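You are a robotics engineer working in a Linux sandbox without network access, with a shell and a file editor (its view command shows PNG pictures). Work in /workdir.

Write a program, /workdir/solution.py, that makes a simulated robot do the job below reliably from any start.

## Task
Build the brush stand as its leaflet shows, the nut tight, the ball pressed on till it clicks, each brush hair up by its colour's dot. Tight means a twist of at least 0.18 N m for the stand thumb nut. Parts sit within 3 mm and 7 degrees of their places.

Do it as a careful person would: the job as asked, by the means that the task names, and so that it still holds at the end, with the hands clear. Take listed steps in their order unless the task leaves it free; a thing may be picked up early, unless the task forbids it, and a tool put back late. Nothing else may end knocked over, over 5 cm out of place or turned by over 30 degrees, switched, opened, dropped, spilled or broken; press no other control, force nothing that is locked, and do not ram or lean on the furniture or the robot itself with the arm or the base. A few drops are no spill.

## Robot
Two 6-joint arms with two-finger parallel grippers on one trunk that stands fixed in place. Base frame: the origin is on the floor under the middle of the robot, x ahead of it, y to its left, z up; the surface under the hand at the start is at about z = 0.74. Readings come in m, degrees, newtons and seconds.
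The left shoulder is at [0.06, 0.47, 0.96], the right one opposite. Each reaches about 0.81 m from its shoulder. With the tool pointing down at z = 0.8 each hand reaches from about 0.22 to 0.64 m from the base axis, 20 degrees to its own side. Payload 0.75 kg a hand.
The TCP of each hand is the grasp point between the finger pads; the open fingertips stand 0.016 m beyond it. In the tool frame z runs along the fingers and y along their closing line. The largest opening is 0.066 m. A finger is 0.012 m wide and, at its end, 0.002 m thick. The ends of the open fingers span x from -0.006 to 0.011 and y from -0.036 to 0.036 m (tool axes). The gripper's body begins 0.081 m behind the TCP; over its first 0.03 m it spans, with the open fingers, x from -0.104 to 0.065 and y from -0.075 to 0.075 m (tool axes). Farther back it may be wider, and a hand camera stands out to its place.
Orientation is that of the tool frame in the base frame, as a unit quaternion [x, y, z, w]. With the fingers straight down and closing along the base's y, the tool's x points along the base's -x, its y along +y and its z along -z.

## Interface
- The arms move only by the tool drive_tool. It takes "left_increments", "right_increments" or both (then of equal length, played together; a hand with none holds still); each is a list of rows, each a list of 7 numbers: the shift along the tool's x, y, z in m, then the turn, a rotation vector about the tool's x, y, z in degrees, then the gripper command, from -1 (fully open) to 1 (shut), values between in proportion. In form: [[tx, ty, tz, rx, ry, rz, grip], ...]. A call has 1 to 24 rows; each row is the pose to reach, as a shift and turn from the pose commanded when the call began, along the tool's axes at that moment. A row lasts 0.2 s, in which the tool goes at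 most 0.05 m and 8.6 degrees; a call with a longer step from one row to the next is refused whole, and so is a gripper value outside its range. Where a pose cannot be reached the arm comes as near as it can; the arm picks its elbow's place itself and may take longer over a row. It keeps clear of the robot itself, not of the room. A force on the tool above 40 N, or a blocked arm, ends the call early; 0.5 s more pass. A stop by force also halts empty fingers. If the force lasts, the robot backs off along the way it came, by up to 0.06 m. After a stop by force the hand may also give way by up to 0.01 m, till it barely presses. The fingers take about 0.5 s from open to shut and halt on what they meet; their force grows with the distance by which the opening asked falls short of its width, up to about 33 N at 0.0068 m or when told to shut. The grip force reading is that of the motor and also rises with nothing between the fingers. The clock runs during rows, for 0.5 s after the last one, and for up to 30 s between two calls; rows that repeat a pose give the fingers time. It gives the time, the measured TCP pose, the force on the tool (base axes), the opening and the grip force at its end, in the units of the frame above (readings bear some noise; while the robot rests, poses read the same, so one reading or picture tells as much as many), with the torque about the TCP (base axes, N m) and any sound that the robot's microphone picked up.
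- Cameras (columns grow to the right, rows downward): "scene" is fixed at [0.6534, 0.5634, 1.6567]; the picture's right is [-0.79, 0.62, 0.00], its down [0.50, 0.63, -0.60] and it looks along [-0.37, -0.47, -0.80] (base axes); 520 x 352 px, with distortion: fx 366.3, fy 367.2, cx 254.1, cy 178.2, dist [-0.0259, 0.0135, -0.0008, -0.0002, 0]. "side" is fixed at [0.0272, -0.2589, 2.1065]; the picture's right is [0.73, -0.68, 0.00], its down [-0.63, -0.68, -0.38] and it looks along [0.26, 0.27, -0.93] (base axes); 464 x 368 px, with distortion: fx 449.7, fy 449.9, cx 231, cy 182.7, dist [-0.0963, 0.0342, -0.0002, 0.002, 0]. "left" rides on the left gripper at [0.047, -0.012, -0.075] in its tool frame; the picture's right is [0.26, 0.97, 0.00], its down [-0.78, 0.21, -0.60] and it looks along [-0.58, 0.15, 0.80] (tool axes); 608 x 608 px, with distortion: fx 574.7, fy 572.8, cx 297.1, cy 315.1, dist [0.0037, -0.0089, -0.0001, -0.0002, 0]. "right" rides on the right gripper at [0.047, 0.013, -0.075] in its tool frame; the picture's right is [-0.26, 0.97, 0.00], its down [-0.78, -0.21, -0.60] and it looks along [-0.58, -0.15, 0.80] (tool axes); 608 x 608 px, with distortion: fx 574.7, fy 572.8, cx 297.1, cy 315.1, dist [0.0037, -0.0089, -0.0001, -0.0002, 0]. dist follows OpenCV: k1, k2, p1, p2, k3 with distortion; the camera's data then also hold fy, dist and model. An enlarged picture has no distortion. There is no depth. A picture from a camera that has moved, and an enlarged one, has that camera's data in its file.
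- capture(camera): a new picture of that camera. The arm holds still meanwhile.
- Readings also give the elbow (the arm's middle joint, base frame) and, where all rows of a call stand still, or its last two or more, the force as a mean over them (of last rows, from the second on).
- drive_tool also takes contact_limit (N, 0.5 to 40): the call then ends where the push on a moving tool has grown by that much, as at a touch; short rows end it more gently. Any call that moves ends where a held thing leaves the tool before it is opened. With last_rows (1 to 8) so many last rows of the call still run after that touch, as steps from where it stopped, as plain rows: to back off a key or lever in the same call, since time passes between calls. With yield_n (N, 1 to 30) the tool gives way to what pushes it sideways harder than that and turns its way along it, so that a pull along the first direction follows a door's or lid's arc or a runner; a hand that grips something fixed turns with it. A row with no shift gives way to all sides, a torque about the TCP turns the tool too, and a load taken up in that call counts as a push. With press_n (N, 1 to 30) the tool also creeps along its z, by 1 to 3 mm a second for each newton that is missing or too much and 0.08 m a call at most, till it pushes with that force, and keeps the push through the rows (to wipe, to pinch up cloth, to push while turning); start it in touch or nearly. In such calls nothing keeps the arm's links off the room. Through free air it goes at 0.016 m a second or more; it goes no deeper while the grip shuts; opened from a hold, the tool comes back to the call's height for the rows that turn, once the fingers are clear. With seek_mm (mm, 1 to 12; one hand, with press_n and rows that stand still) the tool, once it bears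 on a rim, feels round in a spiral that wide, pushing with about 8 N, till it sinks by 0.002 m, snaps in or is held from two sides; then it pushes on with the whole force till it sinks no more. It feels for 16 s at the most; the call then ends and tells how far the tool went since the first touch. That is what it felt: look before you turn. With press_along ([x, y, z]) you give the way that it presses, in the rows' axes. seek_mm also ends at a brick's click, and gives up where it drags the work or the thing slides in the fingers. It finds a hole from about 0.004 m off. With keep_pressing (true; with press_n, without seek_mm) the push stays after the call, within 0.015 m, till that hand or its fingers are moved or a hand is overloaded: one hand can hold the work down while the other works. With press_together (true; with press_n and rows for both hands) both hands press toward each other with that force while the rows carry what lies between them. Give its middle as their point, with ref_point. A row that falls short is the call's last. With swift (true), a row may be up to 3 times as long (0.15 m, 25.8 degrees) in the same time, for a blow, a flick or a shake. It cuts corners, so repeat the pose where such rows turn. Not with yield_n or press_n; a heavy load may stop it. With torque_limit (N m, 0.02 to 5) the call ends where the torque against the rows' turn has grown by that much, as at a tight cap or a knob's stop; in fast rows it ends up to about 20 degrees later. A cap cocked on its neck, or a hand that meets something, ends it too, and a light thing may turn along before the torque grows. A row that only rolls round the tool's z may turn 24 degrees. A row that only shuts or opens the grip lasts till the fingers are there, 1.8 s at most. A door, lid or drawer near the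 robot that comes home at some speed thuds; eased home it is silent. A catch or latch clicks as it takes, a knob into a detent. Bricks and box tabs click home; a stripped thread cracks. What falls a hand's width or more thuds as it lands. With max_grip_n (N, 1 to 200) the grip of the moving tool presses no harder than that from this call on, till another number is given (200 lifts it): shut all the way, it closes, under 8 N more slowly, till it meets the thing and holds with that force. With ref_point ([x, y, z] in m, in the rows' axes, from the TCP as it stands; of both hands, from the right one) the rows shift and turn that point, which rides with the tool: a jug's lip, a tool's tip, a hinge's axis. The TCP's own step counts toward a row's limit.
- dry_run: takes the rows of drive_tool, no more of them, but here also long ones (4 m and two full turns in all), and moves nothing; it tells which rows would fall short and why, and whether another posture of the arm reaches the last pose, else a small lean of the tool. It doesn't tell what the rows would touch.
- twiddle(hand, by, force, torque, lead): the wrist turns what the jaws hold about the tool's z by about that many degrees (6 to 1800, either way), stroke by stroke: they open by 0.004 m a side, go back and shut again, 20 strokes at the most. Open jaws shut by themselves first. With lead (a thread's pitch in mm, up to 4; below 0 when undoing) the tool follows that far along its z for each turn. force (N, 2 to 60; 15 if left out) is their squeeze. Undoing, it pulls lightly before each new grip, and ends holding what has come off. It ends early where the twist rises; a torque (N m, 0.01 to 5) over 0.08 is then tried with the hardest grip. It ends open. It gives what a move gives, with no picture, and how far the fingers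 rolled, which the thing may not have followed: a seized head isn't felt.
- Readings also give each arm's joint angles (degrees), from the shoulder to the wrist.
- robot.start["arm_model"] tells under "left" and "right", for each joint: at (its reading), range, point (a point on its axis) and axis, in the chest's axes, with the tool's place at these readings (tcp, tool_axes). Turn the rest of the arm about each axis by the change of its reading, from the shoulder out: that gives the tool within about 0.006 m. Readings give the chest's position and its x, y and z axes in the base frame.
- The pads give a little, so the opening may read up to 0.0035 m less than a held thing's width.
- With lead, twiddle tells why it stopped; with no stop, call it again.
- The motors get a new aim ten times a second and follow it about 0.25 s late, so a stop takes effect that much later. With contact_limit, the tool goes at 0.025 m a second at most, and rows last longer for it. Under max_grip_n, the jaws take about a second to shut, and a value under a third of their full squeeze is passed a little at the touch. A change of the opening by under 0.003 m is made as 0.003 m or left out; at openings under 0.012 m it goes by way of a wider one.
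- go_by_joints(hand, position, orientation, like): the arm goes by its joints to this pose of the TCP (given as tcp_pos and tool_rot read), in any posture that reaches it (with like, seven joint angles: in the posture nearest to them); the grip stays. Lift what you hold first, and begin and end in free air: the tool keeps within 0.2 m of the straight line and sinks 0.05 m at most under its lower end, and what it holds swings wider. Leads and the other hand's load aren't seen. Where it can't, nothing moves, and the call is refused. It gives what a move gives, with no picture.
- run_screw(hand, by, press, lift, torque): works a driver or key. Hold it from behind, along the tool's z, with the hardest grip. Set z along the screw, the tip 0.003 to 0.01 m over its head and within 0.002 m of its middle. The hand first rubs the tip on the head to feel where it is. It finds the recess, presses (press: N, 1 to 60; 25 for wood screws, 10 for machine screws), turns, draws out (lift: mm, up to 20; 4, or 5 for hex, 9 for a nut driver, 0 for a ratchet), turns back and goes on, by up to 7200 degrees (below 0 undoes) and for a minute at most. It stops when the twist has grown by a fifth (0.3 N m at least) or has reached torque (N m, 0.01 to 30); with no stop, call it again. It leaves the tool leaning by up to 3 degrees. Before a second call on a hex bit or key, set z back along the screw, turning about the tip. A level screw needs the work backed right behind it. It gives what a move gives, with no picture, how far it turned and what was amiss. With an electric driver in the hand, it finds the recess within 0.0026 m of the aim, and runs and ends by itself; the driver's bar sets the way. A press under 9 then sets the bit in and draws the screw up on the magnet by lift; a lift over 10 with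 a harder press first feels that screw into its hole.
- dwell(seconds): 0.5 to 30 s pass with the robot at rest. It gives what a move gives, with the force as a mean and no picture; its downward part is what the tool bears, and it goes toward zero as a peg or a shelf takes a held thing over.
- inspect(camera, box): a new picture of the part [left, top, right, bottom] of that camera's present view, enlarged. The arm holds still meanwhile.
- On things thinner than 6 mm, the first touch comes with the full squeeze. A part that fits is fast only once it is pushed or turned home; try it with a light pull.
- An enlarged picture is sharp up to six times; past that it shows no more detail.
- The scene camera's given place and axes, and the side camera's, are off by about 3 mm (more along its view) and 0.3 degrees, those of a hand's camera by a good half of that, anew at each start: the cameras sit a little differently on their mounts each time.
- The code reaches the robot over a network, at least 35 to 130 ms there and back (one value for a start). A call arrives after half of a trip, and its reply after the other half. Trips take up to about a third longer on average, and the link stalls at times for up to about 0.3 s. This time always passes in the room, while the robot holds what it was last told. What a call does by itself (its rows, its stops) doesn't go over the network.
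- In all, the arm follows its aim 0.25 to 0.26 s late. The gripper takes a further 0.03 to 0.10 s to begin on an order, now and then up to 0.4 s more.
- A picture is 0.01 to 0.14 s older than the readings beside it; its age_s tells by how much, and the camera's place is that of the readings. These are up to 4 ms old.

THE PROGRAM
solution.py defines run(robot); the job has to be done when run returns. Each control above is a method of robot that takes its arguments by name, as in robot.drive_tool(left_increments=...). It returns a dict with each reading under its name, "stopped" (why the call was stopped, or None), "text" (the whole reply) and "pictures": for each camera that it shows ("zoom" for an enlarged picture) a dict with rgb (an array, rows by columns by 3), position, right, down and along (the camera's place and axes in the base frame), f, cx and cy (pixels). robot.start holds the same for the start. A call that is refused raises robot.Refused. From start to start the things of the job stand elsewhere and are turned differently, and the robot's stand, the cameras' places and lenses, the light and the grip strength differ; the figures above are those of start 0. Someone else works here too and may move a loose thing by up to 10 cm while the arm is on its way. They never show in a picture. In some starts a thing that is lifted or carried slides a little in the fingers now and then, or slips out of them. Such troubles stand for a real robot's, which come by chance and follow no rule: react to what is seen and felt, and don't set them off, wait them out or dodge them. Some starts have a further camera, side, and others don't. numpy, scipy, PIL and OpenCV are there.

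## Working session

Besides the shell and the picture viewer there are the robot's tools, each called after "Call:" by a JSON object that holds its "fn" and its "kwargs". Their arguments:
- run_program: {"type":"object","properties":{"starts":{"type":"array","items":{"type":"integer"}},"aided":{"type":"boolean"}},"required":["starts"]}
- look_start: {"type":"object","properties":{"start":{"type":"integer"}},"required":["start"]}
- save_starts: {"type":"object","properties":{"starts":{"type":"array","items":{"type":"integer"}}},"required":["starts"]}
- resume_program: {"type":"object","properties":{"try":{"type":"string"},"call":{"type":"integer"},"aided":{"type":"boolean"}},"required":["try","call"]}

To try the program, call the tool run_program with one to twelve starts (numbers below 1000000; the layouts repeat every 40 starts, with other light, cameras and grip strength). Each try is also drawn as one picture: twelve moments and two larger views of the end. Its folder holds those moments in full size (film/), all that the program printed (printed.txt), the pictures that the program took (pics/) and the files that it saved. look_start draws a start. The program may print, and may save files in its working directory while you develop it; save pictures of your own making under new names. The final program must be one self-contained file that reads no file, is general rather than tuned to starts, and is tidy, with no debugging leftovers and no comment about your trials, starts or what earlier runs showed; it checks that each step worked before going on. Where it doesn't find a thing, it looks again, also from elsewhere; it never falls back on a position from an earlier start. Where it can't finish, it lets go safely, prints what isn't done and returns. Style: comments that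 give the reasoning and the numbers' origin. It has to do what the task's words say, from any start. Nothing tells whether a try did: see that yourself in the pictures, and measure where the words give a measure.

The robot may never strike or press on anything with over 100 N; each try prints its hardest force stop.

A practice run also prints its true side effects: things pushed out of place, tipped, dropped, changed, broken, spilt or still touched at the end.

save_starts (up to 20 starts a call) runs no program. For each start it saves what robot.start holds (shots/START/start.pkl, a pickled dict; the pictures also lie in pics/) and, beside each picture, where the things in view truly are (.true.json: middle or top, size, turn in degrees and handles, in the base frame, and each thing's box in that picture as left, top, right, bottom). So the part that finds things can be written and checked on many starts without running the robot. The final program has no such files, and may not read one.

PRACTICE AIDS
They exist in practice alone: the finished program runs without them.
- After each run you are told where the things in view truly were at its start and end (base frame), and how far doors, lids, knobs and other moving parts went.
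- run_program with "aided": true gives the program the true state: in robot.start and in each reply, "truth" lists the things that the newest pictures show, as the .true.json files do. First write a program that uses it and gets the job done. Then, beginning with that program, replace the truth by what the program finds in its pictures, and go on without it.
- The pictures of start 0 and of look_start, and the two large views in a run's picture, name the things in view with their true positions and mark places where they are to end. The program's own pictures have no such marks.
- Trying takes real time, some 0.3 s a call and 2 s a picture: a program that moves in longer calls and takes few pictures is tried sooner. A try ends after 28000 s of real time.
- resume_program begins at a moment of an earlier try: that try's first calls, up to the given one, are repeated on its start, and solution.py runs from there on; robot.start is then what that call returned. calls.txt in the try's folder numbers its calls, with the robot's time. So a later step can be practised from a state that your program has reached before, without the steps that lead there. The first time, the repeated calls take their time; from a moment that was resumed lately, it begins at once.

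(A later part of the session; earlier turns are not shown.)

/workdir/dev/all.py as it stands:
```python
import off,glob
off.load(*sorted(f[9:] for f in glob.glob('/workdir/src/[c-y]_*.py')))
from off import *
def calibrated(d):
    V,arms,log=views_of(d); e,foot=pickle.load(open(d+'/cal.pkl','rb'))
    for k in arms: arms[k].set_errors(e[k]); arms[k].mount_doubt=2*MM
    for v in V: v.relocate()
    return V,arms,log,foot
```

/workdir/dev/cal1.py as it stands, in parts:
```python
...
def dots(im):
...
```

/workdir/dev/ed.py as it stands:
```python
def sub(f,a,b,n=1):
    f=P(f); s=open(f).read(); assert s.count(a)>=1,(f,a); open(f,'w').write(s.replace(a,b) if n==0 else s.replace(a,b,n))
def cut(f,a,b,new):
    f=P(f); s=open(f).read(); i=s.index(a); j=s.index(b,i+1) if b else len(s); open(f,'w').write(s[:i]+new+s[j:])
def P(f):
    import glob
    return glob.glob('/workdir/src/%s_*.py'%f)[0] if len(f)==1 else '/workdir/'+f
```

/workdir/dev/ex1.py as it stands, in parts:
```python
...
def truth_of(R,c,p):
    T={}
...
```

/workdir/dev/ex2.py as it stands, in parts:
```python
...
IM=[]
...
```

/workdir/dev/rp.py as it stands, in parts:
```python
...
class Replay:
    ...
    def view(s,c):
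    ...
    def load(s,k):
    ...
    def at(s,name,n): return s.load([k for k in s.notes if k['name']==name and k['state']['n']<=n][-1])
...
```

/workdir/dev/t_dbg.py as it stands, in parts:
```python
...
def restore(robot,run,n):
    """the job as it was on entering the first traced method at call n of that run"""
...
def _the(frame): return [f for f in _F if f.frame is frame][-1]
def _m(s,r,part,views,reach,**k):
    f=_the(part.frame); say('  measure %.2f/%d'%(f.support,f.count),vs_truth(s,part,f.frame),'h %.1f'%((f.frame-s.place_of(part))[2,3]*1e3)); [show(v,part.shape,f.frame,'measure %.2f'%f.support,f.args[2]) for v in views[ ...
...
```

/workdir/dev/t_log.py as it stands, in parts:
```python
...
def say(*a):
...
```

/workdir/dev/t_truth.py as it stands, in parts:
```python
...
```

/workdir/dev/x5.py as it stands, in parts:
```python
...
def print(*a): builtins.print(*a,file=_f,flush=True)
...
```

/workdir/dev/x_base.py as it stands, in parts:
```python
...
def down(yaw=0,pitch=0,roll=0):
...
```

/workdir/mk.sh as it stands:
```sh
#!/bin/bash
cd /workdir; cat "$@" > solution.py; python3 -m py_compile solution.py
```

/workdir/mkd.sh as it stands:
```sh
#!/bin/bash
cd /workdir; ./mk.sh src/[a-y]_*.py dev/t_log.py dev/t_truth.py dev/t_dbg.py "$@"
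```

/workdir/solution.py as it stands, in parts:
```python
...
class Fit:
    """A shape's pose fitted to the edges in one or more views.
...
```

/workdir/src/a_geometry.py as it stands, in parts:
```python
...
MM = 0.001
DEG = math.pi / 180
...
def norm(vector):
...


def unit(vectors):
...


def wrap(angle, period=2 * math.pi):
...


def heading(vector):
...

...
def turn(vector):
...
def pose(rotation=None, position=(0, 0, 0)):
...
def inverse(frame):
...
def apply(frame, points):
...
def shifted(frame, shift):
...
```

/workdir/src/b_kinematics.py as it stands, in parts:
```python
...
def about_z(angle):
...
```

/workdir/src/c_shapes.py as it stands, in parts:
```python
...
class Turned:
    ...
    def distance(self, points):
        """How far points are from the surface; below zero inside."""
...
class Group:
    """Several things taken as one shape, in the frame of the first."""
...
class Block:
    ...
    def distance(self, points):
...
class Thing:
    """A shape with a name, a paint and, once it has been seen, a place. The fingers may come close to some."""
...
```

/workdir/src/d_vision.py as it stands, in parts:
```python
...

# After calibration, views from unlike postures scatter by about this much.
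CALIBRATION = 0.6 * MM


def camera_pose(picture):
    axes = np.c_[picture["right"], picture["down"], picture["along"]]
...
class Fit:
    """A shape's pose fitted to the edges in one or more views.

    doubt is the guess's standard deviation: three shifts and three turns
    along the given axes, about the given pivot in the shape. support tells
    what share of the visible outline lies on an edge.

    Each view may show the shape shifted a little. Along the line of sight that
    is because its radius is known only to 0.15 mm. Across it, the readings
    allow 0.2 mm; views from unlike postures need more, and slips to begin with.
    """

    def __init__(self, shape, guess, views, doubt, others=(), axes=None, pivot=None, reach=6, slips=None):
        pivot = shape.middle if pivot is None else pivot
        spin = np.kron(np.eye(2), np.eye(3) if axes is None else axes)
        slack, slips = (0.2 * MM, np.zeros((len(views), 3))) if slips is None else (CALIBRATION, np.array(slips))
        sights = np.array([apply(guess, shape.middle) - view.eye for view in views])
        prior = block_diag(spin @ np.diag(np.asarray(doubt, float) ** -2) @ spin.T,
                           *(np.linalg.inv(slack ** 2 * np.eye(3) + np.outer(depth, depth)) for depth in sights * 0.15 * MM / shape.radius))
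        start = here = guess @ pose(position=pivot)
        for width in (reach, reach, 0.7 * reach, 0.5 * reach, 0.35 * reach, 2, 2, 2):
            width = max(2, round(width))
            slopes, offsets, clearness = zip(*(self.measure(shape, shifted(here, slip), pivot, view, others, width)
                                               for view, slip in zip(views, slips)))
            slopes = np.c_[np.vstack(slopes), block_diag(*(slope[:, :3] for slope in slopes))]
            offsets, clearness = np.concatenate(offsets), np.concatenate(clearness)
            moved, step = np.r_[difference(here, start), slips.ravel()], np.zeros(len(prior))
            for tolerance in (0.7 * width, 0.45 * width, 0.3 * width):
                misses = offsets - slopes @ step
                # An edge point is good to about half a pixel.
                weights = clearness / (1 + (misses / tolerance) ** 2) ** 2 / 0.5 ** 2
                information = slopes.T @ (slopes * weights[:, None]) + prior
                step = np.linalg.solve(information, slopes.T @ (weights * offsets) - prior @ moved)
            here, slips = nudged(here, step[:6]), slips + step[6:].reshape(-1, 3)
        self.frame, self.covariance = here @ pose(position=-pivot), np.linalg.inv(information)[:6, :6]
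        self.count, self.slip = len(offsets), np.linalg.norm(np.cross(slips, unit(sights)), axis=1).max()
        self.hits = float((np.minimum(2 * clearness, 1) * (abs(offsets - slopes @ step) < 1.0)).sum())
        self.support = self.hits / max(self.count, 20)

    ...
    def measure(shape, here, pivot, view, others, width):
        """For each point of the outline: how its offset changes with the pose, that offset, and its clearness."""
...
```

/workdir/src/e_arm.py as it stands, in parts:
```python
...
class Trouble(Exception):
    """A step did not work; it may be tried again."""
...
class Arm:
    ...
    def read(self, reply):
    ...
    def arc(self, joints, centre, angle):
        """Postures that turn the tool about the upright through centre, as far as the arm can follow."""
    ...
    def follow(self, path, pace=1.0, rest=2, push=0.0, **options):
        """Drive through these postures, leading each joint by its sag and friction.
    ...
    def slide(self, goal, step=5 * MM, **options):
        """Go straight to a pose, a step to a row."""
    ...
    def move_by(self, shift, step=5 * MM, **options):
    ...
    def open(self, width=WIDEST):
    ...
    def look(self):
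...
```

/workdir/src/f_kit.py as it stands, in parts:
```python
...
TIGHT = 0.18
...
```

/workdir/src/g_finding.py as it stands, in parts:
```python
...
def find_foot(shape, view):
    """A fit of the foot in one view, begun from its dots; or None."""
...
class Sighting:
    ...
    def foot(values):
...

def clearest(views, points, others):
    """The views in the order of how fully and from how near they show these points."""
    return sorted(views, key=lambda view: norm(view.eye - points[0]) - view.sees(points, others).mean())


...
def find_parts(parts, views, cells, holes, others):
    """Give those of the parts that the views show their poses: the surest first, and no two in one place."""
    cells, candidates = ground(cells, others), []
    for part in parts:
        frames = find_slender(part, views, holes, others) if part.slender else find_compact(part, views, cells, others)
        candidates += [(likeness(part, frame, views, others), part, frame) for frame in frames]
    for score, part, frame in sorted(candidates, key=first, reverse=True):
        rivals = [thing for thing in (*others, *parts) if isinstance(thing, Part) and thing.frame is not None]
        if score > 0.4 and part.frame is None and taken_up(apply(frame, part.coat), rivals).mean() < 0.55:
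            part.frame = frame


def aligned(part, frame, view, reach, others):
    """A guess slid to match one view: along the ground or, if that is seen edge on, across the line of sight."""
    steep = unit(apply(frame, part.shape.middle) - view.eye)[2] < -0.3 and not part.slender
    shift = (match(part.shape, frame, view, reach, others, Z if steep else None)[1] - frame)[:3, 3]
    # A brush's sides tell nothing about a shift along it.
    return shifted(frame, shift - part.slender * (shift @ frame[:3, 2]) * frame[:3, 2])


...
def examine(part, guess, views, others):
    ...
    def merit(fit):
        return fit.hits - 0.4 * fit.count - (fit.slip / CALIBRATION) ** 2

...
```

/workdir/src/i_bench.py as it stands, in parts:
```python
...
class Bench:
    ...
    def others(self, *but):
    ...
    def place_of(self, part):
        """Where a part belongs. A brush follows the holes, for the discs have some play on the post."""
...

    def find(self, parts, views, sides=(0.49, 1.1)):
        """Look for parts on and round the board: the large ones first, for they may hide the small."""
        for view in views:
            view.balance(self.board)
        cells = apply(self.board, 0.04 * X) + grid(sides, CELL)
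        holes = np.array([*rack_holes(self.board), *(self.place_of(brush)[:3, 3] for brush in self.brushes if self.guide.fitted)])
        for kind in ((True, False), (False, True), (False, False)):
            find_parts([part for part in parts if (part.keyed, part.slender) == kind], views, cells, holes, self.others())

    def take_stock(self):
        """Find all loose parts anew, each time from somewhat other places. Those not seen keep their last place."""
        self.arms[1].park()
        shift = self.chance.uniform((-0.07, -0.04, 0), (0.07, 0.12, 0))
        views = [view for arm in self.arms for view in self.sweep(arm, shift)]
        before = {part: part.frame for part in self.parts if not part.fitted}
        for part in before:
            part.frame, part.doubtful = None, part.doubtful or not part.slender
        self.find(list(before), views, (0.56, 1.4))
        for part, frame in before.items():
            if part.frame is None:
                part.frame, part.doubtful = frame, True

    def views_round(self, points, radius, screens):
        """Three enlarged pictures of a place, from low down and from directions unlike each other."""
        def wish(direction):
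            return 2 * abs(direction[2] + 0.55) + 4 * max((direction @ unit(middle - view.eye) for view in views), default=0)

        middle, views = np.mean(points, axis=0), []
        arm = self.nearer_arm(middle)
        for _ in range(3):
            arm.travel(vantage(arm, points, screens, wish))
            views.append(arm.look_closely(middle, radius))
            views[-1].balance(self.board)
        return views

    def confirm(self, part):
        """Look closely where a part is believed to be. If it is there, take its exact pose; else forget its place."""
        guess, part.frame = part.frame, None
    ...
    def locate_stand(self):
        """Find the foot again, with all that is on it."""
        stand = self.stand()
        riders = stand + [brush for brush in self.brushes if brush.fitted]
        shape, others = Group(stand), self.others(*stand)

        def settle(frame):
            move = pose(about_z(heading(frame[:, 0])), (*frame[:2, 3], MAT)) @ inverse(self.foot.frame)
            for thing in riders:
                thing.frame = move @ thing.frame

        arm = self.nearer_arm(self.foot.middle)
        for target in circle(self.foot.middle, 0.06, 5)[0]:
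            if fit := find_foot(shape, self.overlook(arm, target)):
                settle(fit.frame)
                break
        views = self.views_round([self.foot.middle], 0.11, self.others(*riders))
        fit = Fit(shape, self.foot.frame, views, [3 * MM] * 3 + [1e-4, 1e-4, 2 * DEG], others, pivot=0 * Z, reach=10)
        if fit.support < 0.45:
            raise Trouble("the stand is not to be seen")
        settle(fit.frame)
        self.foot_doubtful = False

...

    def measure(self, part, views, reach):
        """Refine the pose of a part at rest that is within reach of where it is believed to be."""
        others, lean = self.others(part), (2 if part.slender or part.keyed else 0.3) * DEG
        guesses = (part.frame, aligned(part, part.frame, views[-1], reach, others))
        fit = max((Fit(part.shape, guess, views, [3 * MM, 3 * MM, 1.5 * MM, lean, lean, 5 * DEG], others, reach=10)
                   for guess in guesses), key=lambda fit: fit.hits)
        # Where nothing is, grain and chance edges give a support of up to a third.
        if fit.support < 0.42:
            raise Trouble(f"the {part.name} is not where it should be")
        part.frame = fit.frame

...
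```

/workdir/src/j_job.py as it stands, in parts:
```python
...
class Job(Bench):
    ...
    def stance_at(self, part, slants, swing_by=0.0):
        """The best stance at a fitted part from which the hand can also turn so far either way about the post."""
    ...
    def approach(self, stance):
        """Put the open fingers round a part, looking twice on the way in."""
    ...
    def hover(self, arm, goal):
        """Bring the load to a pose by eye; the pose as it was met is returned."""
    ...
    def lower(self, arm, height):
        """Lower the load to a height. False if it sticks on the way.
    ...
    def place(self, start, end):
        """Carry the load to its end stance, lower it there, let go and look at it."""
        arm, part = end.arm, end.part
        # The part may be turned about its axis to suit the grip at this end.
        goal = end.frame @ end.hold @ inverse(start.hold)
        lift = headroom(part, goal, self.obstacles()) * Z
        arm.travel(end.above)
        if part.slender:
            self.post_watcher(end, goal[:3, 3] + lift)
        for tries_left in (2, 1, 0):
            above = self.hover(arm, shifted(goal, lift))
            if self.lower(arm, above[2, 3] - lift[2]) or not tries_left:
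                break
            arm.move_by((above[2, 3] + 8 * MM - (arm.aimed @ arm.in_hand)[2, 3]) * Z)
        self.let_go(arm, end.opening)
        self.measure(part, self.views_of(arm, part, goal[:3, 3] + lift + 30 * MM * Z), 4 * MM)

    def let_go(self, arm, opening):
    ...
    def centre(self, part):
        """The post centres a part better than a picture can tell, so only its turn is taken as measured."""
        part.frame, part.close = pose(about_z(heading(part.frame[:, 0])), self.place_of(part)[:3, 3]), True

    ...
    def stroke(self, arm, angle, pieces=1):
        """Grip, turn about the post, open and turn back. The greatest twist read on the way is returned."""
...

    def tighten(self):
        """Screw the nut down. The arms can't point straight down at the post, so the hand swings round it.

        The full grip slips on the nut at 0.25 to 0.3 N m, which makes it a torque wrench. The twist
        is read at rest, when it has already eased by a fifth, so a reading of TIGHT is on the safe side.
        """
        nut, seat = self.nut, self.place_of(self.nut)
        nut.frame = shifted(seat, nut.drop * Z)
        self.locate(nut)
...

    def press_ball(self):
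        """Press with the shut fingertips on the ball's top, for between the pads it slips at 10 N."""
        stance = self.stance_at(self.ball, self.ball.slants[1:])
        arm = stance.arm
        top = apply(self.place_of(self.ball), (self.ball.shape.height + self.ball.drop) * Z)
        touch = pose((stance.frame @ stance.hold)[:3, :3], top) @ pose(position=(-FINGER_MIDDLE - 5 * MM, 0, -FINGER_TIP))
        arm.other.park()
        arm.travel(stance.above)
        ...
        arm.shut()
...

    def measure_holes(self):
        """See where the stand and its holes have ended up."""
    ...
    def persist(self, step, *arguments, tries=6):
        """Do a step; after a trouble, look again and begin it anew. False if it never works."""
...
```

View /tmp/m1.png

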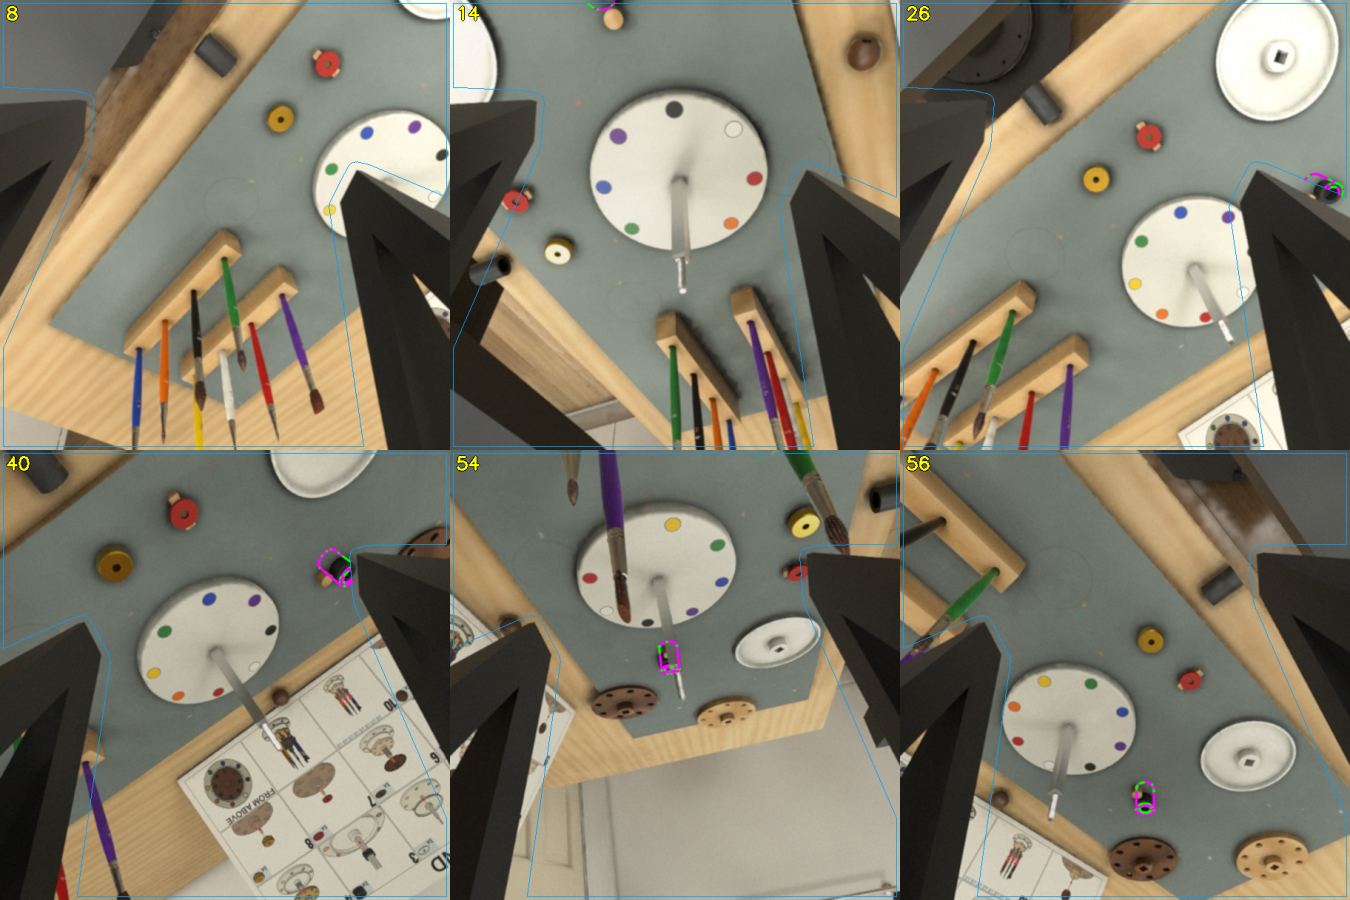

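```bash
cd /workdir && cat > /tmp/e1.py <<'EOF'
from ed import *
cut('d','    Each view may show the shape shifted','        prior = block_diag','''    Each view may show the shape shifted a little; slips are the shifts to begin
    with. Along the line of sight that is because the radius is known only to
    0.15 mm. Across it, the readings are good to 0.2 mm, and the calibration to
    0.4 mm more for each 0.1 m that a camera is away from the middle of all.
    """

    def __init__(self, shape, guess, views, doubt, others=(), axes=None, pivot=None, reach=6, slips=0):
        pivot = shape.middle if pivot is None else pivot
        spin = np.kron(np.eye(2), np.eye(3) if axes is None else axes)
        sights = np.array([apply(guess, shape.middle) - view.eye for view in views])
        slips, slack = slips + 0 * sights, 0.2 * MM + 0.004 * norm(sights.std(0))
''')
sub('d','''# After calibration, views from unlike postures scatter by about this much.
CALIBRATION = 0.6 * MM


''','')
sub('d','np.linalg.norm(np.cross(slips, unit(sights)), axis=1).max()','np.linalg.norm(np.cross(slips, unit(sights)), axis=1).max() / slack')
sub('g','(fit.slip / CALIBRATION) ** 2','fit.slip ** 2')
cut('g','    for score, part, frame in sorted(candidates','def aligned','''    for score, part, frame in sorted(candidates, key=first, reverse=True):
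        if score > 0.4 and part.frame is None:
            if not any(clash(Thing(part.name, part.shape, frame), thing) for thing in (*others, *parts) if thing.frame is not None):
                part.frame = frame


''')
sub('g','def clearest(','''def clash(a, b):
    """Whether two things can't both be where they are: one reaches 5 mm into the other, or lies mostly in it."""
    for one, other in ((a, b), (b, a)):
        if isinstance(one.shape, Turned):
            distances = other.shape.distance(apply(inverse(other.frame) @ one.frame, one.shape.skin))
            if distances.min() < -5 * MM or one.paint == other.paint and np.median(distances) < 3 * MM:
                return True
    return False


def clearest(''')
sub('g','clash(Thing(part.name, part.shape, frame), thing)','clash(Thing(part.name, part.shape, frame, paint=part.paint), thing)')
sub('i','sides=(0.49, 1.1)','sides=(0.54, 1.2)')
sub('i','apply(self.board, 0.04 * X)','apply(self.board, 0.03 * X)')
sub('i','(0.56, 1.4)','(0.62, 1.5)')
cut('i','        guesses = (part.frame, aligned(','        # Where nothing is','''        slips = [(aligned(part, part.frame, view, reach, others) - part.frame)[:3, 3] for view in views]
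        fit = max((Fit(part.shape, part.frame, views, [3 * MM, 3 * MM, 1.5 * MM, lean, lean, 5 * DEG], others,
                       reach=10, slips=slips) for slips in (0, slips)), key=lambda fit: fit.hits)
''')
EOF
./py /tmp/e1.py; ./py dev/ex2.py measure 035_start3:brush | grep " 2 " | awk '{printf "%s | ", $0; if (NR%2==0) print ""}'; ./py dev/ex2.py watch 035_start3 | awk '{printf "%s | ", $0; if (NR%2==0) print ""}'; head -c 1200 s2.txt; grep -l "ball" shots/*/pics/*.true.json | cut -d/ -f2 | sort -un | tr '\n' ' '; cat dev/b2.py | head -30
```

```text
810 black brush  2 0.98/148 lean 0.6 (179, [0.7, 0.9, 0.9]) | 838 black brush  2 0.96/160 lean 0.1 (180, [-0.2, 0.3, 1.0]) | 
967 purple brush 2 0.91/170 lean 1.0 (178, [1.0, -0.1, 0.2]) | 993 purple brush 2 0.87/187 lean 0.2 (180, [-0.2, 0.4, -0.7]) | 
1000 red brush    2 0.97/196 lean 0.8 (178, [1.6, -0.0, 0.2]) | 1025 red brush    2 0.99/199 lean 0.1 (180, [0.1, 1.0, 0.1]) | 
1033 blue brush   2 0.98/181 lean 1.3 (178, [1.4, -0.3, 0.9]) | 1060 blue brush   2 0.94/199 lean 0.3 (180, [-0.8, 0.7, 0.1]) | 
1068 orange brush 2 0.96/183 lean 1.2 (178, [2.7, -0.7, -0.2]) | 1093 orange brush 2 0.92/170 lean 1.4 (179, [-0.4, 0.5, -0.5]) | 
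1101 green brush  2 0.92/156 lean 4.2 (178, [-0.1, 0.6, 1.0]) | 1129 green brush  2 0.89/170 lean 0.2 (180, [-0.3, -0.2, -1.2]) | 
1138 yellow brush 2 0.99/158 lean 0.6 (180, [0.9, 0.9, -0.3]) | 1163 yellow brush 2 0.96/157 lean 0.2 (180, [0.1, 0.2, -0.3]) | 
85 drip dish    1 0.68/114 lean 0.5 (0, [0.4, -0.8, 0.1]) | 90 drip dish    1 0.63/116 lean 0.5 (0, [0.4, 0.1, -0.1]) | 
131 short sleeve 1 1.00/89 lean 0.3 (0, [-0.3, -0.7, -0.8]) | 138 short sleeve 1 0.99/89 lean 0.1 (0, [0.0, -0.1, -0.5]) | 
178 socket disc  1 0.79/162 lean 0.7 (1, [-0.1, -0.3, 0.2]) | 197 socket disc  1 0.79/163 lean 0.2 (0, [-0.4, 0.6, 0.3]) | 
214 socket disc  1 0.77/161 lean 0.7 (1, [-0.0, 0.1, -0.4]) | 223 socket disc  1 0.73/161 lean 0.3 (0, [0.1, 0.4, 0.3]) | 
261 long sleeve  1 1.00/43 lean 0.5 (180, [-1.2, -0.7, -0.7]) | 264 long sleeve  1 0.90/44 lean 0.1 (180, [-1.6, -0.9, -0.7]) | 
288 long sleeve  1 0.69/93 lean 0.7 (179, [-0.7, -0.2, 0.1]) | 295 long sleeve  1 0.70/93 lean 0.3 (178, [-0.7, 0.1, 0.1]) | 
330 guide disc   1 0.58/172 lean 0.3 (0, [-0.9, 0.6, -0.4]) | 339 guide disc   1 0.58/173 lean 0.4 (0, [-0.5, 0.3, 0.2]) | 
400 washer       1 0.89/55 lean 0.6 (1, [-0.0, -0.4, -0.6]) | 407 washer       1 0.88/55 lean 0.3 (0, [-0.5, -0.0, 0.1]) | 
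436 thumb nut    1 0.94/71 lean 0.8 (0, [-0.9, 0.2, 0.3]) | 447 thumb nut    1 0.96/71 lean 0.1 (0, [-0.3, -0.1, 0.5]) | 
756 ball         1 0.82/57 lean 0.4 None | 765 ball         1 0.86/57 lean 0.8 None | 
818 black brush  2 1.00/123 lean 4.2 (176, [-0.1, 0.9, 0.5]) | 826 black brush  2 0.96/138 lean 0.1 (180, [-0.7, 1.0, 0.2]) | 
975 purple brush 2 0.95/142 lean 3.9 (176, [-1.1, 0.0, 0.1]) | 981 purple brush 2 0.95/152 lean 0.0 (180, [-0.7, 0.4, -1.8]) | 
1007 red brush    2 0.98/130 lean 3.2 (177, [-0.3, -0.2, -0.3]) | 1013 red brush    2 0.96/146 lean 0.4 (180, [-0.6, 0.8, 0.3]) | 
1040 blue brush   2 0.83/133 lean 2.0 (178, [-0.8, -0.8, 0.1]) | 1048 blue brush   2 0.88/149 lean 0.4 (180, [-1.2, 0.9, 0.3]) | 
1075 orange brush 2 0.95/120 lean 2.5 (177, [0.4, -0.7, -0.6]) | 1081 orange brush 2 0.96/138 lean 0.1 (180, [-0.5, 0.0, -1.3]) | 
1109 green brush  2 0.83/118 lean 2.2 (178, [-0.4, -0.5, 1.1]) | 1117 green brush  2 0.89/131 lean 1.1 (179, [-1.3, -0.3, -0.3]) | 
1145 yellow brush 2 0.92/119 lean 2.1 (178, [-0.7, -0.2, -0.7]) | 1151 yellow brush 2 0.96/130 lean 0.4 (179, [-0.2, 0.0, -0.5]) | 
## brush stand foot
 0	 brush stand foot [0.472, 0.039, 0.825] [0.152, 0.152, 0.146] -89.0 0 [0.752, 0.898]
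 1	 brush stand foot [0.467, -0.047, 0.825] [0.152, 0.152, 0.146] -90.0 0 [0.752, 0.898]
 2	 brush stand foot [0.471, 0.104, 0.825] [0.152, 0.152, 0.146] -90.0 0 [0.752, 0.898]
 3	 brush stand foot [0.465, 0.01, 0.825] [0.152, 0.152, 0.146] -90.0 0 [0.752, 0.898]
 4	 brush stand foot [0.465, -0.04, 0.825] [0.152, 0.152, 0.146] -90.0 0 [0.752, 0.898]
 5	 brush stand foot [0.516, 0.065, 0.825] [0.152, 0.152, 0.146] -89.0 0 [0.752, 0.898]
 6	 brush stand foot [0.522, 0.105, 0.825] [0.152, 0.152, 0.146] -92.0 0 [0.752, 0.898]
 7	 brush stand foot [0.518, -0.007, 0.825] [0.152, 0.152, 0.146] -90.0 0 [0.752, 0.898]
 8	 brush stand foot [0.46, 0.153, 0.825] [0.152, 0.152, 0.146] -91.0 0 [0.752, 0.898]
 9	 brush stand foot [0.466, 0.047, 0.825] [0.152, 0.152, 0.146] -91.0 0 [0.752, 0.898]
 10	 brush stand foot [0.515, 0.004, 0.825] [0.152, 0.152, 0.146] -90.0 0 [0.752, 0.898]
 11	 brush stand foot [0.47, 0.0, 0.825] [0.152, 0.152, 0.146] -88.0 0 [0.752, 0.898]
 12	 brush stand foot [0.465, 0.06, 0.825] [0.152, 0.152, 0.146] -90.0 0 [0.752, 0.898]
 13	 brush stand foot [0.513, 0.041, from all import *
from scipy.optimize import minimize
st=pickle.load(open('/workdir/runs/026_start3/ck_ballhover.pkl','rb'))
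def get(d):
    S,log=shots(d); log[0][2].update(st['start']); arms={k:Arm(Fake(log),k,lambda:[]) for k in('left','right')}; V=[]
    for a,s in zip(arms.values(),st['arms']): a.mount=s['mount']; a.set_errors(s['errors']); a.mount_doubt=1*MM
    for s in S:
        if s['zoom']: A=arms[s['cam']]; A.read(s['read']); v=View(dict(s['pic'],rgb=rgb(s)),A); v.shot=s; V.append(v)
    return V
B=ball_shape()
items=[(v,v.shot['notes']['frame']) for v in get('/workdir/runs/027_start3')[:2]]+[(v,pose(position=(.466,.013,.8905))) for v in get('/workdir/runs/028_start3')[:1]]+[(v,pose(position=(.279,.077,MAT))) for v in get('/workdir/runs/026_start3')[1:4:2]]
def mk(p): return Turned([(0,9),(3.2,9),(3.2,1.5),(4.5,0),(p[0],0),(p[1],p[2]),(12,p[3]),(p[4],p[5]),(p[6],p[7]),(0,22)],[circle(0*Z,p[0]*MM,30),circle(0*Z,p[8]*MM,20),circle(p[10]*MM*Z,p[9]*MM,20)],smooth=True)
p=np.array([7,10.5,4,10,10.5,16,6,20.5,4.5,3.2,1.5])
F=[match(B,f,v,6*MM)[1] for v,f in items]
for it in range(4):
    B=mk(p); fits=[Fit(B,f,[v],[3*MM]*3+[2*DEG]*3,reach=10) for (v,_),f in zip(items,F)]; F=[f.frame for f in fits]; print(p.round(2),[round(f.support,2) for f in fits])
    def cost(q):
        B=mk(q); c=0
        for (v,_),f in zip(items,F):
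            _,px,n=v.outline(B,f); o,w=edge_offsets(v,px,n,8); c-=(w/(1+(o/2)**2)).mean()
        return c
    for k in range(len(p)): p=min((p+np.eye(len(p))[k]*d for d in(0,-.1,.1,-.25,.25,-.5,.5)),key=cost)
sheet([draw(v,[(B,f)]) for (v,_),f in zip(items,F)],5,size=330)
```

```bash
cd /workdir && ls runs/035_start3 | grep -v dbg_; cat > /tmp/t.py <<'EOF'
exec(open('/workdir/dev/ex1.py').read().split('ims=[]')[0])
R=Replay('035_start3'); job,a=R.at('measure',1163)
for p in job.parts:
    t,f=truth_of(R,1170,p)
    if not t: continue
    d=np.array(t['centre'])-f['centre']; want=about_z((f['yaw']+90)*DEG)@p.seat[:3,3]
    print(p.name,t['centre'],t['yaw'],t['tilt'],((d-want)[:2]*1e3).round(1),'r %.1f'%(norm(d[:2])*1e3),'dang %.1f'%(wrap(heading(d)-heading(want))/DEG) if p.slender else '')
print(f)
EOF
./py /tmp/t.py; grep -n "holes\|locate_stand" runs/035_start3/out.txt
```

```text
calls.txt
film
film.png
log.pkl
out.txt
pics
printed.txt
solution.py
drip dish [0.464, 0.01, 0.774] 178.0 0 [0. 0.] r 0.0 
short sleeve [0.464, 0.009, 0.789] -154.0 0 [ 0. -1.] r 1.0 
socket disc [0.464, 0.01, 0.807] -3.0 0 [0. 0.] r 0.0 
long sleeve [0.464, 0.011, 0.835] -170.0 180 [0. 1.] r 1.0 
guide disc [0.464, 0.01, 0.861] 176.0 0 [0. 0.] r 0.0 
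washer [0.465, 0.01, 0.871] -145.0 0 [1. 0.] r 1.0 
thumb nut [0.464, 0.01, 0.88] -175.0 0 [0. 0.] r 0.0 
white brush [0.465, -0.273, 0.847] -90.0 180 [ -36.  -298.3] r 283.0 dang -112.3
black brush [0.482, 0.046, 0.893] -15.0 180 [ 2.7 -1. ] r 40.2 dang -4.1
purple brush [0.451, 0.048, 0.893] 8.0 180 [2.3 1. ] r 40.2 dang -3.6
blue brush [0.428, 0.027, 0.893] -130.0 180 [1.  1.7] r 39.8 dang -2.8
green brush [0.426, -0.003, 0.894] -131.0 180 [-1.   2.3] r 40.2 dang -3.6
yellow brush [0.446, -0.026, 0.894] -59.0 180 [-2.7  1. ] r 40.2 dang -4.1
orange brush [0.475, -0.028, 0.894] -30.0 179 [-4.3 -1. ] r 39.6 dang -6.4
red brush [0.5, -0.008, 0.893] 7.0 180 [-1.  -2.7] r 40.2 dang -4.1
{'name': 'brush stand foot', 'centre': [0.464, 0.01, 0.825], 'size': [0.152, 0.152, 0.146], 'yaw': -90.0, 'tilt': 0, 'foot_top_z': [0.752, 0.898]}
209:[796]  locate_stand 0.62 [463.38  12.64]
210:[803] holes ['err [0.0, 0.0, 0.5] lean 0 yaw -3.2/T0,-3', 'err [0.0, 0.0, 1.0] lean 0 yaw -3.6/T0,-4'] -3.1
```

```bash
cd /workdir && cat > /tmp/t.py <<'EOF'
import pickle,glob,collections
M=collections.defaultdict(float)
for f in glob.glob('runs/*/log.pkl'):
    L=pickle.load(open(f,'rb')); s=f.split('/')[1].split('start')[1]
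    for l in L:
        for a in('left','right'): M[s,a]=max(M[s,a],l[2].get(a+'_finger_force',0))
print({k:v for k,v in M.items() if v>5})
EOF
python /tmp/t.py; sed -n '/DONE fit thumb nut/,/DONE tighten/p' runs/035_start3/out.txt | sed 's/measure.*lean//; s/\[[0-9]*\]//' | tr '\n' ' ' | tr -s ' '; grep -l "skew\|true_up" dev/*.py runs/0[12]*/solution.py runs/03[0-4]*/solution.py; cat dev/t11.py
```

```text
{('3', 'left'): 33.9, ('3', 'right'): 33.9, ('42', 'left'): 27.9, ('54', 'left'): 33.7, ('0', 'left'): 25.5}
 DONE fit thumb nut confirm thumb nut True 0.59 err [0.4, -0.7, 0.0] lean 0/T0 cpu 4 0/T0 h 5.1 0/T0 h 5.6 stroke 0.11 0/T0 h 5.1 stroke 0.12 0/T0 h 4.8 stroke 0.11 0/T0 h 4.7 stroke 0.11 0/T0 h 4.2 stroke 0.14 0/T0 h 4.3 stroke 0.11 0/T0 h 3.8 stroke 0.12 0/T0 h 3.7 stroke 0.09 0/T0 h 3.6 stroke 0.08 0/T0 h 3.2 stroke 0.09 0/T0 h 3.0 stroke 0.11 0/T0 h 2.8 stroke 0.11 0/T0 h 2.4 stroke 0.15 0/T0 h 2.3 stroke 0.13 1/T0 h 2.1 stroke 0.14 0/T0 h 1.7 stroke 0.11 0/T0 h 1.7 stroke 0.12 0/T0 h 1.3 stroke 0.08 0/T0 h 0.9 stroke 0.14 0/T0 h 1.1 stroke 0.11 stroke 0.06 stroke 0.07 stroke 0.08 stroke 0.07 stroke 0.10 stroke 0.08 stroke 0.07 stroke 0.08 stroke 0.05 stroke 0.10 stroke 0.12 stroke 0.13 stroke 0.14 stroke 0.14 stroke 0.16 stroke 0.24 stroke 0.31 stroke 0.25 stroke 0.23 DONE tighten dev/cal4.py
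dev/t_dbg.py
runs/033_start3/solution.py
runs/033_start42/solution.py
runs/033_start54/solution.py
runs/034_start3/solution.py
def main(robot):
    job=Job(robot); rng=np.random.default_rng(1)
    for a in job.arms: a.park()
    for k in range(24):
        a=job.arms[k%2]; q=np.array([0,-10,85,0,0,0])*DEG+rng.uniform(-1,1,6)*[15,10,12,100,0,100]*DEG; s=np.sign(a.aim[4]); e=np.eye(6)[4]*DEG
        try:
            a.follow([q+s*14*e],pace=.8,rest=0)
            if k<12: a.follow([q-s*14*e],pace=.8,rest=0)
            else: a.send([q+s*p*e for p in (6,-2,-10,-14)]); a.aim=q-s*14*e
            say(k,(q/DEG).round(),((a.joints-a.aim)/DEG).round(),robot.log[-1][2]['time_s']-robot.log[-2][2]['time_s'])
        except Trouble as t: say(k,t,(q/DEG).round(),(a.joints/DEG).round()); a.jump(a.joints)
```

```bash
cd /workdir && cat > /tmp/e1.py <<'EOF'
from ed import *
sub('i','def measure(self, part, views, reach):','def measure(self, part, views, reach, doubt=(3 * MM, 3 * MM, 1.5 * MM)):')
sub('i','''views, [3 * MM, 3 * MM, 1.5 * MM, lean, lean, 5 * DEG], others,
                       reach=10, slips=slips) for''','''views, [*doubt, lean, lean, 5 * DEG], others, reach=10, slips=slips)
                   for''')
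sub('i','''        shape, others = Group(stand), self.others(*stand)
''','')
sub('i','find_foot(shape, self.overlook','find_foot(Group(stand), self.overlook')
sub('i','''        fit = Fit(shape, self.foot.frame, views, [3 * MM] * 3 + [1e-4, 1e-4, 2 * DEG], others, pivot=0 * Z, reach=10)''',
'''        fit = Fit(self.foot.shape, self.foot.frame, views, [3 * MM] * 3 + [1e-4, 1e-4, 3 * DEG], self.others(self.foot),
                  pivot=0 * Z, reach=14)''')
cut('j','    def tighten(self):','    def press_ball','''    def run_down(self, arm):
        """Turn the nut in long strokes to within a millimetre of the washer; its 5.6 turns take 24 of them."""
        nut, seat = self.nut, self.place_of(self.nut)
        arm.follow(arm.arc(arm.aim, self.foot.middle, 42 * DEG))
        grip = shifted(arm.aimed, -nut.frame[2, 3] * Z)
        # The first picture fixes where the rod is as seen from here, so that the others give the nut's height.
        self.measure(nut, [arm.look()], 2 * MM, (2 * MM, 2 * MM, 1e-5))
        for _ in range(36):
            arm.slide(shifted(grip, (nut.frame[2, 3] - 0.5 * MM) * Z))
            if (nut.frame - seat)[2, 3] < 1 * MM or self.stroke(arm, -84 * DEG) > TIGHT and (nut.frame - seat)[2, 3] < 2 * MM:
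                return
            self.measure(nut, [arm.look()], 2 * MM, (1e-5, 1e-5, 2 * MM))
        raise Trouble("the nut does not run down its thread")

    def tighten(self):
        """Screw the nut down. The arms can't point straight down at the post, so the hand swings round it.

        The full grip slips on the nut at 0.2 to 0.3 N m, which makes it a torque wrench. The twist
        is read at rest, when it has already eased by a fifth, so a reading of TIGHT is on the safe side.
        """
        self.nut.doubtful = True
        self.fit(self.nut)
        stance = self.stance_at(self.nut, self.nut.slants, 42 * DEG)
        arm, firm = stance.arm, 0
        self.approach(stance)
        self.run_down(arm)
        # A long slip would walk the fingers off the nut, so the last strokes are short.
        # The swing to where they begin shows what the joints' friction alone reads as.
        arm.follow(arm.arc(arm.aim, self.foot.middle, -24 * DEG))
        friction = max(arm.twist, 0)
        for _ in range(36):
            firm += self.stroke(arm, -36 * DEG, 3) - friction >= TIGHT
            if firm == 5:
                break
        self.tight = firm > 1
        self.let_go(arm, stance.opening)
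        self.nut.frame = self.place_of(self.nut)
        if not self.tight:
            raise Trouble("the nut does not read as tight")

    def true_up(self):
        """Tightening drags the discs round as far as their play goes; turn them back over the dots."""
        def skew():
            return wrap(heading(self.guide.frame[:, 0]) - heading(self.foot.frame[:, 0]), 45 * DEG)

        self.locate_stand()
        # Only nearly level fingers reach the hub without touching the nut.
        stance = self.stance_at(self.guide, (70, 75, 65), 12 * DEG)
        arm = stance.arm
        self.approach(stance)
        for _ in range(5):
            if abs(skew()) < 1 * DEG:
                break
            # The discs follow by about a third of the hand's turn.
            self.stroke(arm, np.clip(-3 * skew(), -12 * DEG, 12 * DEG))
            self.measure(self.guide, [arm.look()], 2 * MM)
        self.let_go(arm, stance.opening)
        self.centre(self.guide)

''')
sub('j','''        part.frame, part.close = pose(about_z(heading(part.frame[:, 0])), self.place_of(part)[:3, 3]), True''',
'''        place = self.place_of(part)[:3, 3]
        if part in (self.nut, self.ball):
            place[2] = part.frame[2, 3]
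        part.frame, part.close = pose(about_z(heading(part.frame[:, 0])), place), True''')
sub('j','''"""The post centres a part better than a picture can tell, so only its turn is taken as measured."""''','''"""The post centres a part better than a picture can tell. Its turn stays as measured, and a nut's or ball's height."""''')
sub('j','''        for tries_left in (2, 1, 0):
            above = self.hover(arm, shifted(goal, lift))
            if self.lower(arm, above[2, 3] - lift[2]) or not tries_left:
                break
            arm.move_by((above[2, 3] + 8 * MM - (arm.aimed @ arm.in_hand)[2, 3]) * Z)
''','''        for _ in range(3):
            above = self.hover(arm, shifted(goal, lift))
            if self.lower(arm, above[2, 3] - lift[2]):
                break
            arm.move_by((above[2, 3] + 8 * MM - (arm.aimed @ arm.in_hand)[2, 3]) * Z)
        else:
            raise Trouble(f"the {part.name} sticks on its way down")
''')
EOF
./py /tmp/e1.py
cat > dev/t13.py <<'EOF'
def yaws(job):
    r=job.robot.capture(camera='scene'); say('YAWS',[(t['name'][:12],t['yaw'],t['centre'][2]) for t in r['truth'] if any(k in t['name'] for k in('nut','disc','foot','washer'))])
def main(robot):
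    job=restore(robot,'035_start3',454)
    old=Job.stroke
    def st(s,arm,angle,pieces=1):
        r=old(s,arm,angle,pieces)
        if abs(angle)<1: yaws(s)
        return r
    Job.stroke=st
    job.nut.fitted=True
    job.persist(job.tighten,tries=1); yaws(job); job.persist(job.true_up,tries=1); yaws(job); job.measure_holes()
EOF
./mkd.sh dev/t13.py; grep -n "DONE fit thumb" runs/035_start3/out.txt
```

```text
123:[454] DONE fit thumb nut
```

Call:
{"fn": "resume_program", "kwargs": {"try": "035_start3", "call": 454, "aided": true}}

```text
start 3: the program crashed; ended at 852 s after 17 calls; force stops 0; side effects: none; picture: runs/037_start3/film.png
truly, at the start (base frame, m): brush stand foot middle [0.465, 0.01, 0.825], turned -90.0 degrees; drip dish middle [0.36, 0.185, 0.76], turned -90.0 degrees; short sleeve middle [0.466, 0.244, 0.759], turned -91.0 degrees; socket disc middle [0.317, 0.39, 0.763], turned 142.0 degrees; long sleeve middle [0.621, 0.242, 0.751], turned 89.0 degrees; guide disc middle [0.537, 0.332, 0.761], turned -93.0 degrees; fibre washer middle [0.325, 0.055, 0.761], turned -90.0 degrees; red-handled brush middle [0.467, -0.219, 0.847], turned -90.0 degrees; orange-handled brush middle [0.377, -0.275, 0.847], turned -90.0 degrees; yellow-handled brush middle [0.465, -0.329, 0.847], turned -90.0 degrees; green-handled brush middle [0.377, -0.163, 0.847], turned -90.0 degrees; blue-handled brush middle [0.377, -0.327, 0.847], turned -90.0 degrees; purple-handled brush middle [0.467, -0.163, 0.847], turned -90.0 degrees; black-handled brush middle [0.377, -0.219, 0.847], turned -90.0 degrees; white-handled brush middle [0.465, -0.273, 0.847], turned -90.0 degrees; stand thumb nut middle [0.325, -0.01, 0.759], turned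 -90.0 degrees
truly, at the end (base frame, m): brush stand foot middle [0.465, 0.01, 0.825], turned -90.0 degrees; drip dish middle [0.465, 0.009, 0.774], turned 179.0 degrees; short sleeve middle [0.465, 0.009, 0.789], turned -151.0 degrees; socket disc middle [0.466, 0.01, 0.807], turned 0.0 degrees; long sleeve middle [0.465, 0.009, 0.836], turned -165.0 degrees; guide disc middle [0.465, 0.01, 0.862], turned 179.0 degrees; fibre washer middle [0.465, 0.009, 0.872], turned -129.0 degrees; red-handled brush middle [0.467, -0.219, 0.847], turned -90.0 degrees; orange-handled brush middle [0.377, -0.275, 0.847], turned -90.0 degrees; yellow-handled brush middle [0.465, -0.329, 0.847], turned -90.0 degrees; green-handled brush middle [0.377, -0.163, 0.847], turned -90.0 degrees; blue-handled brush middle [0.377, -0.327, 0.847], turned -90.0 degrees; purple-handled brush middle [0.467, -0.163, 0.847], turned -90.0 degrees; black-handled brush middle [0.377, -0.219, 0.847], turned -90.0 degrees; white-handled brush middle [0.465, -0.273, 0.847], turned -90.0 degrees; stand thumb nut middle [0.465, 0.01, 0.886], turned -92.0 degrees
Traceback (most recent call last):
  File "solution.py", line 2213, in run
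    try: main(robot)
         ~~~~^^^^^^^
  File "solution.py", line 2319, in main
    job.persist(job.tighten,tries=1); yaws(job); job.persist(job.true_up,tries=1); yaws(job); job.measure_holes()
    ~~~~~~~~~~~^^^^^^^^^^^^^^^^^^^^^
  File "solution.py", line 2155, in persist
    step(*arguments)
    ~~~~^^^^^^^^^^^^
  File "solution.py", line 2274, in new
    try: r=old(s,*a,**k)
           ~~~^^^^^^^^^^
  File "solution.py", line 2061, in tighten
    self.run_down(arm)
    ~~~~~~~~~~~~~^^^^^
  File "solution.py", line 2042, in run_down
    self.measure(nut, [arm.look()], 2 * MM, (2 * MM, 2 * MM, 1e-5))
    ~~~~~~~~~~~~^^^^^^^^^^^^^^^^^^^^^^^^^^^^^^^^^^^^^^^^^^^^^^^^^^^
  File "solution.py", line 2281, in new
    if after: after(s,r,*a,**k,cpu=time.process_time()-t,n=Log.n-n,before=before)
              ~~~~~^^^^^^^^^^^^^^^^^^^^^^^^^^^^^^^^^^^^^^^^^^^^^^^^^^^^^^^^^^^^^^
TypeError: _m() takes 5 positional arguments but 6 were given
```

```bash
cd /workdir && sed -i 's/def _m(s,r,part,views,reach,\*\*k)/def _m(s,r,part,views,*a,**k)/' dev/t_dbg.py && sed -i 's/^def _the(frame).*/def _the(frame): return [f for f in _F if np.allclose(f.frame[:3,:3],frame[:3,:3],atol=1e-9)][-1]/' dev/t_dbg.py && ./mkd.sh dev/t13.py; wc -l src/*.py; cat mk.sh
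```

```text
   108 src/a_geometry.py
    91 src/b_kinematics.py
   199 src/c_shapes.py
   238 src/d_vision.py
   326 src/e_arm.py
   149 src/f_kit.py
   311 src/g_finding.py
   130 src/h_planning.py
   257 src/i_bench.py
   373 src/j_job.py
     4 src/z_run.py
  2186 total
#!/bin/bash
cd /workdir; cat "$@" > solution.py; python3 -m py_compile solution.py
```

Call:
{"fn": "resume_program", "kwargs": {"try": "035_start3", "call": 454, "aided": true}}

```text
start 3: the program ran to its end; ended at 1354 s after 356 calls; force stops 0; side effects: none; picture: runs/038_start3/film.png
truly, at the start (base frame, m): brush stand foot middle [0.465, 0.01, 0.825], turned -90.0 degrees; drip dish middle [0.36, 0.185, 0.76], turned -90.0 degrees; short sleeve middle [0.466, 0.244, 0.759], turned -91.0 degrees; socket disc middle [0.317, 0.39, 0.763], turned 142.0 degrees; long sleeve middle [0.621, 0.242, 0.751], turned 89.0 degrees; guide disc middle [0.537, 0.332, 0.761], turned -93.0 degrees; fibre washer middle [0.325, 0.055, 0.761], turned -90.0 degrees; red-handled brush middle [0.467, -0.219, 0.847], turned -90.0 degrees; orange-handled brush middle [0.377, -0.275, 0.847], turned -90.0 degrees; yellow-handled brush middle [0.465, -0.329, 0.847], turned -90.0 degrees; green-handled brush middle [0.377, -0.163, 0.847], turned -90.0 degrees; blue-handled brush middle [0.377, -0.327, 0.847], turned -90.0 degrees; purple-handled brush middle [0.467, -0.163, 0.847], turned -90.0 degrees; black-handled brush middle [0.377, -0.219, 0.847], turned -90.0 degrees; white-handled brush middle [0.465, -0.273, 0.847], turned -90.0 degrees; stand thumb nut middle [0.325, -0.01, 0.759], turned -90.0 degrees
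truly, at the end (base frame, m): brush stand foot middle [0.464, 0.011, 0.825], turned -90.0 degrees; drip dish middle [0.464, 0.01, 0.774], turned 178.0 degrees; socket disc middle [0.464, 0.011, 0.807], turned -4.0 degrees; long sleeve middle [0.464, 0.011, 0.835], turned -171.0 degrees; guide disc middle [0.464, 0.011, 0.861], turned 176.0 degrees; fibre washer middle [0.464, 0.011, 0.871], turned -144.0 degrees; red-handled brush middle [0.467, -0.219, 0.847], turned -90.0 degrees; orange-handled brush middle [0.377, -0.275, 0.847], turned -90.0 degrees; yellow-handled brush middle [0.465, -0.329, 0.847], turned -90.0 degrees; green-handled brush middle [0.377, -0.163, 0.847], turned -90.0 degrees; blue-handled brush middle [0.377, -0.327, 0.847], turned -90.0 degrees; purple-handled brush middle [0.467, -0.163, 0.847], turned -90.0 degrees; black-handled brush middle [0.377, -0.219, 0.847], turned -90.0 degrees; white-handled brush middle [0.465, -0.273, 0.847], turned -90.0 degrees; stand thumb nut middle [0.464, 0.011, 0.88], turned 180.0 degrees; ball knob middle [0.279, 0.076, 0.763], turned 66.0 degrees
Gave up: no grip reaches the guide disc.
```

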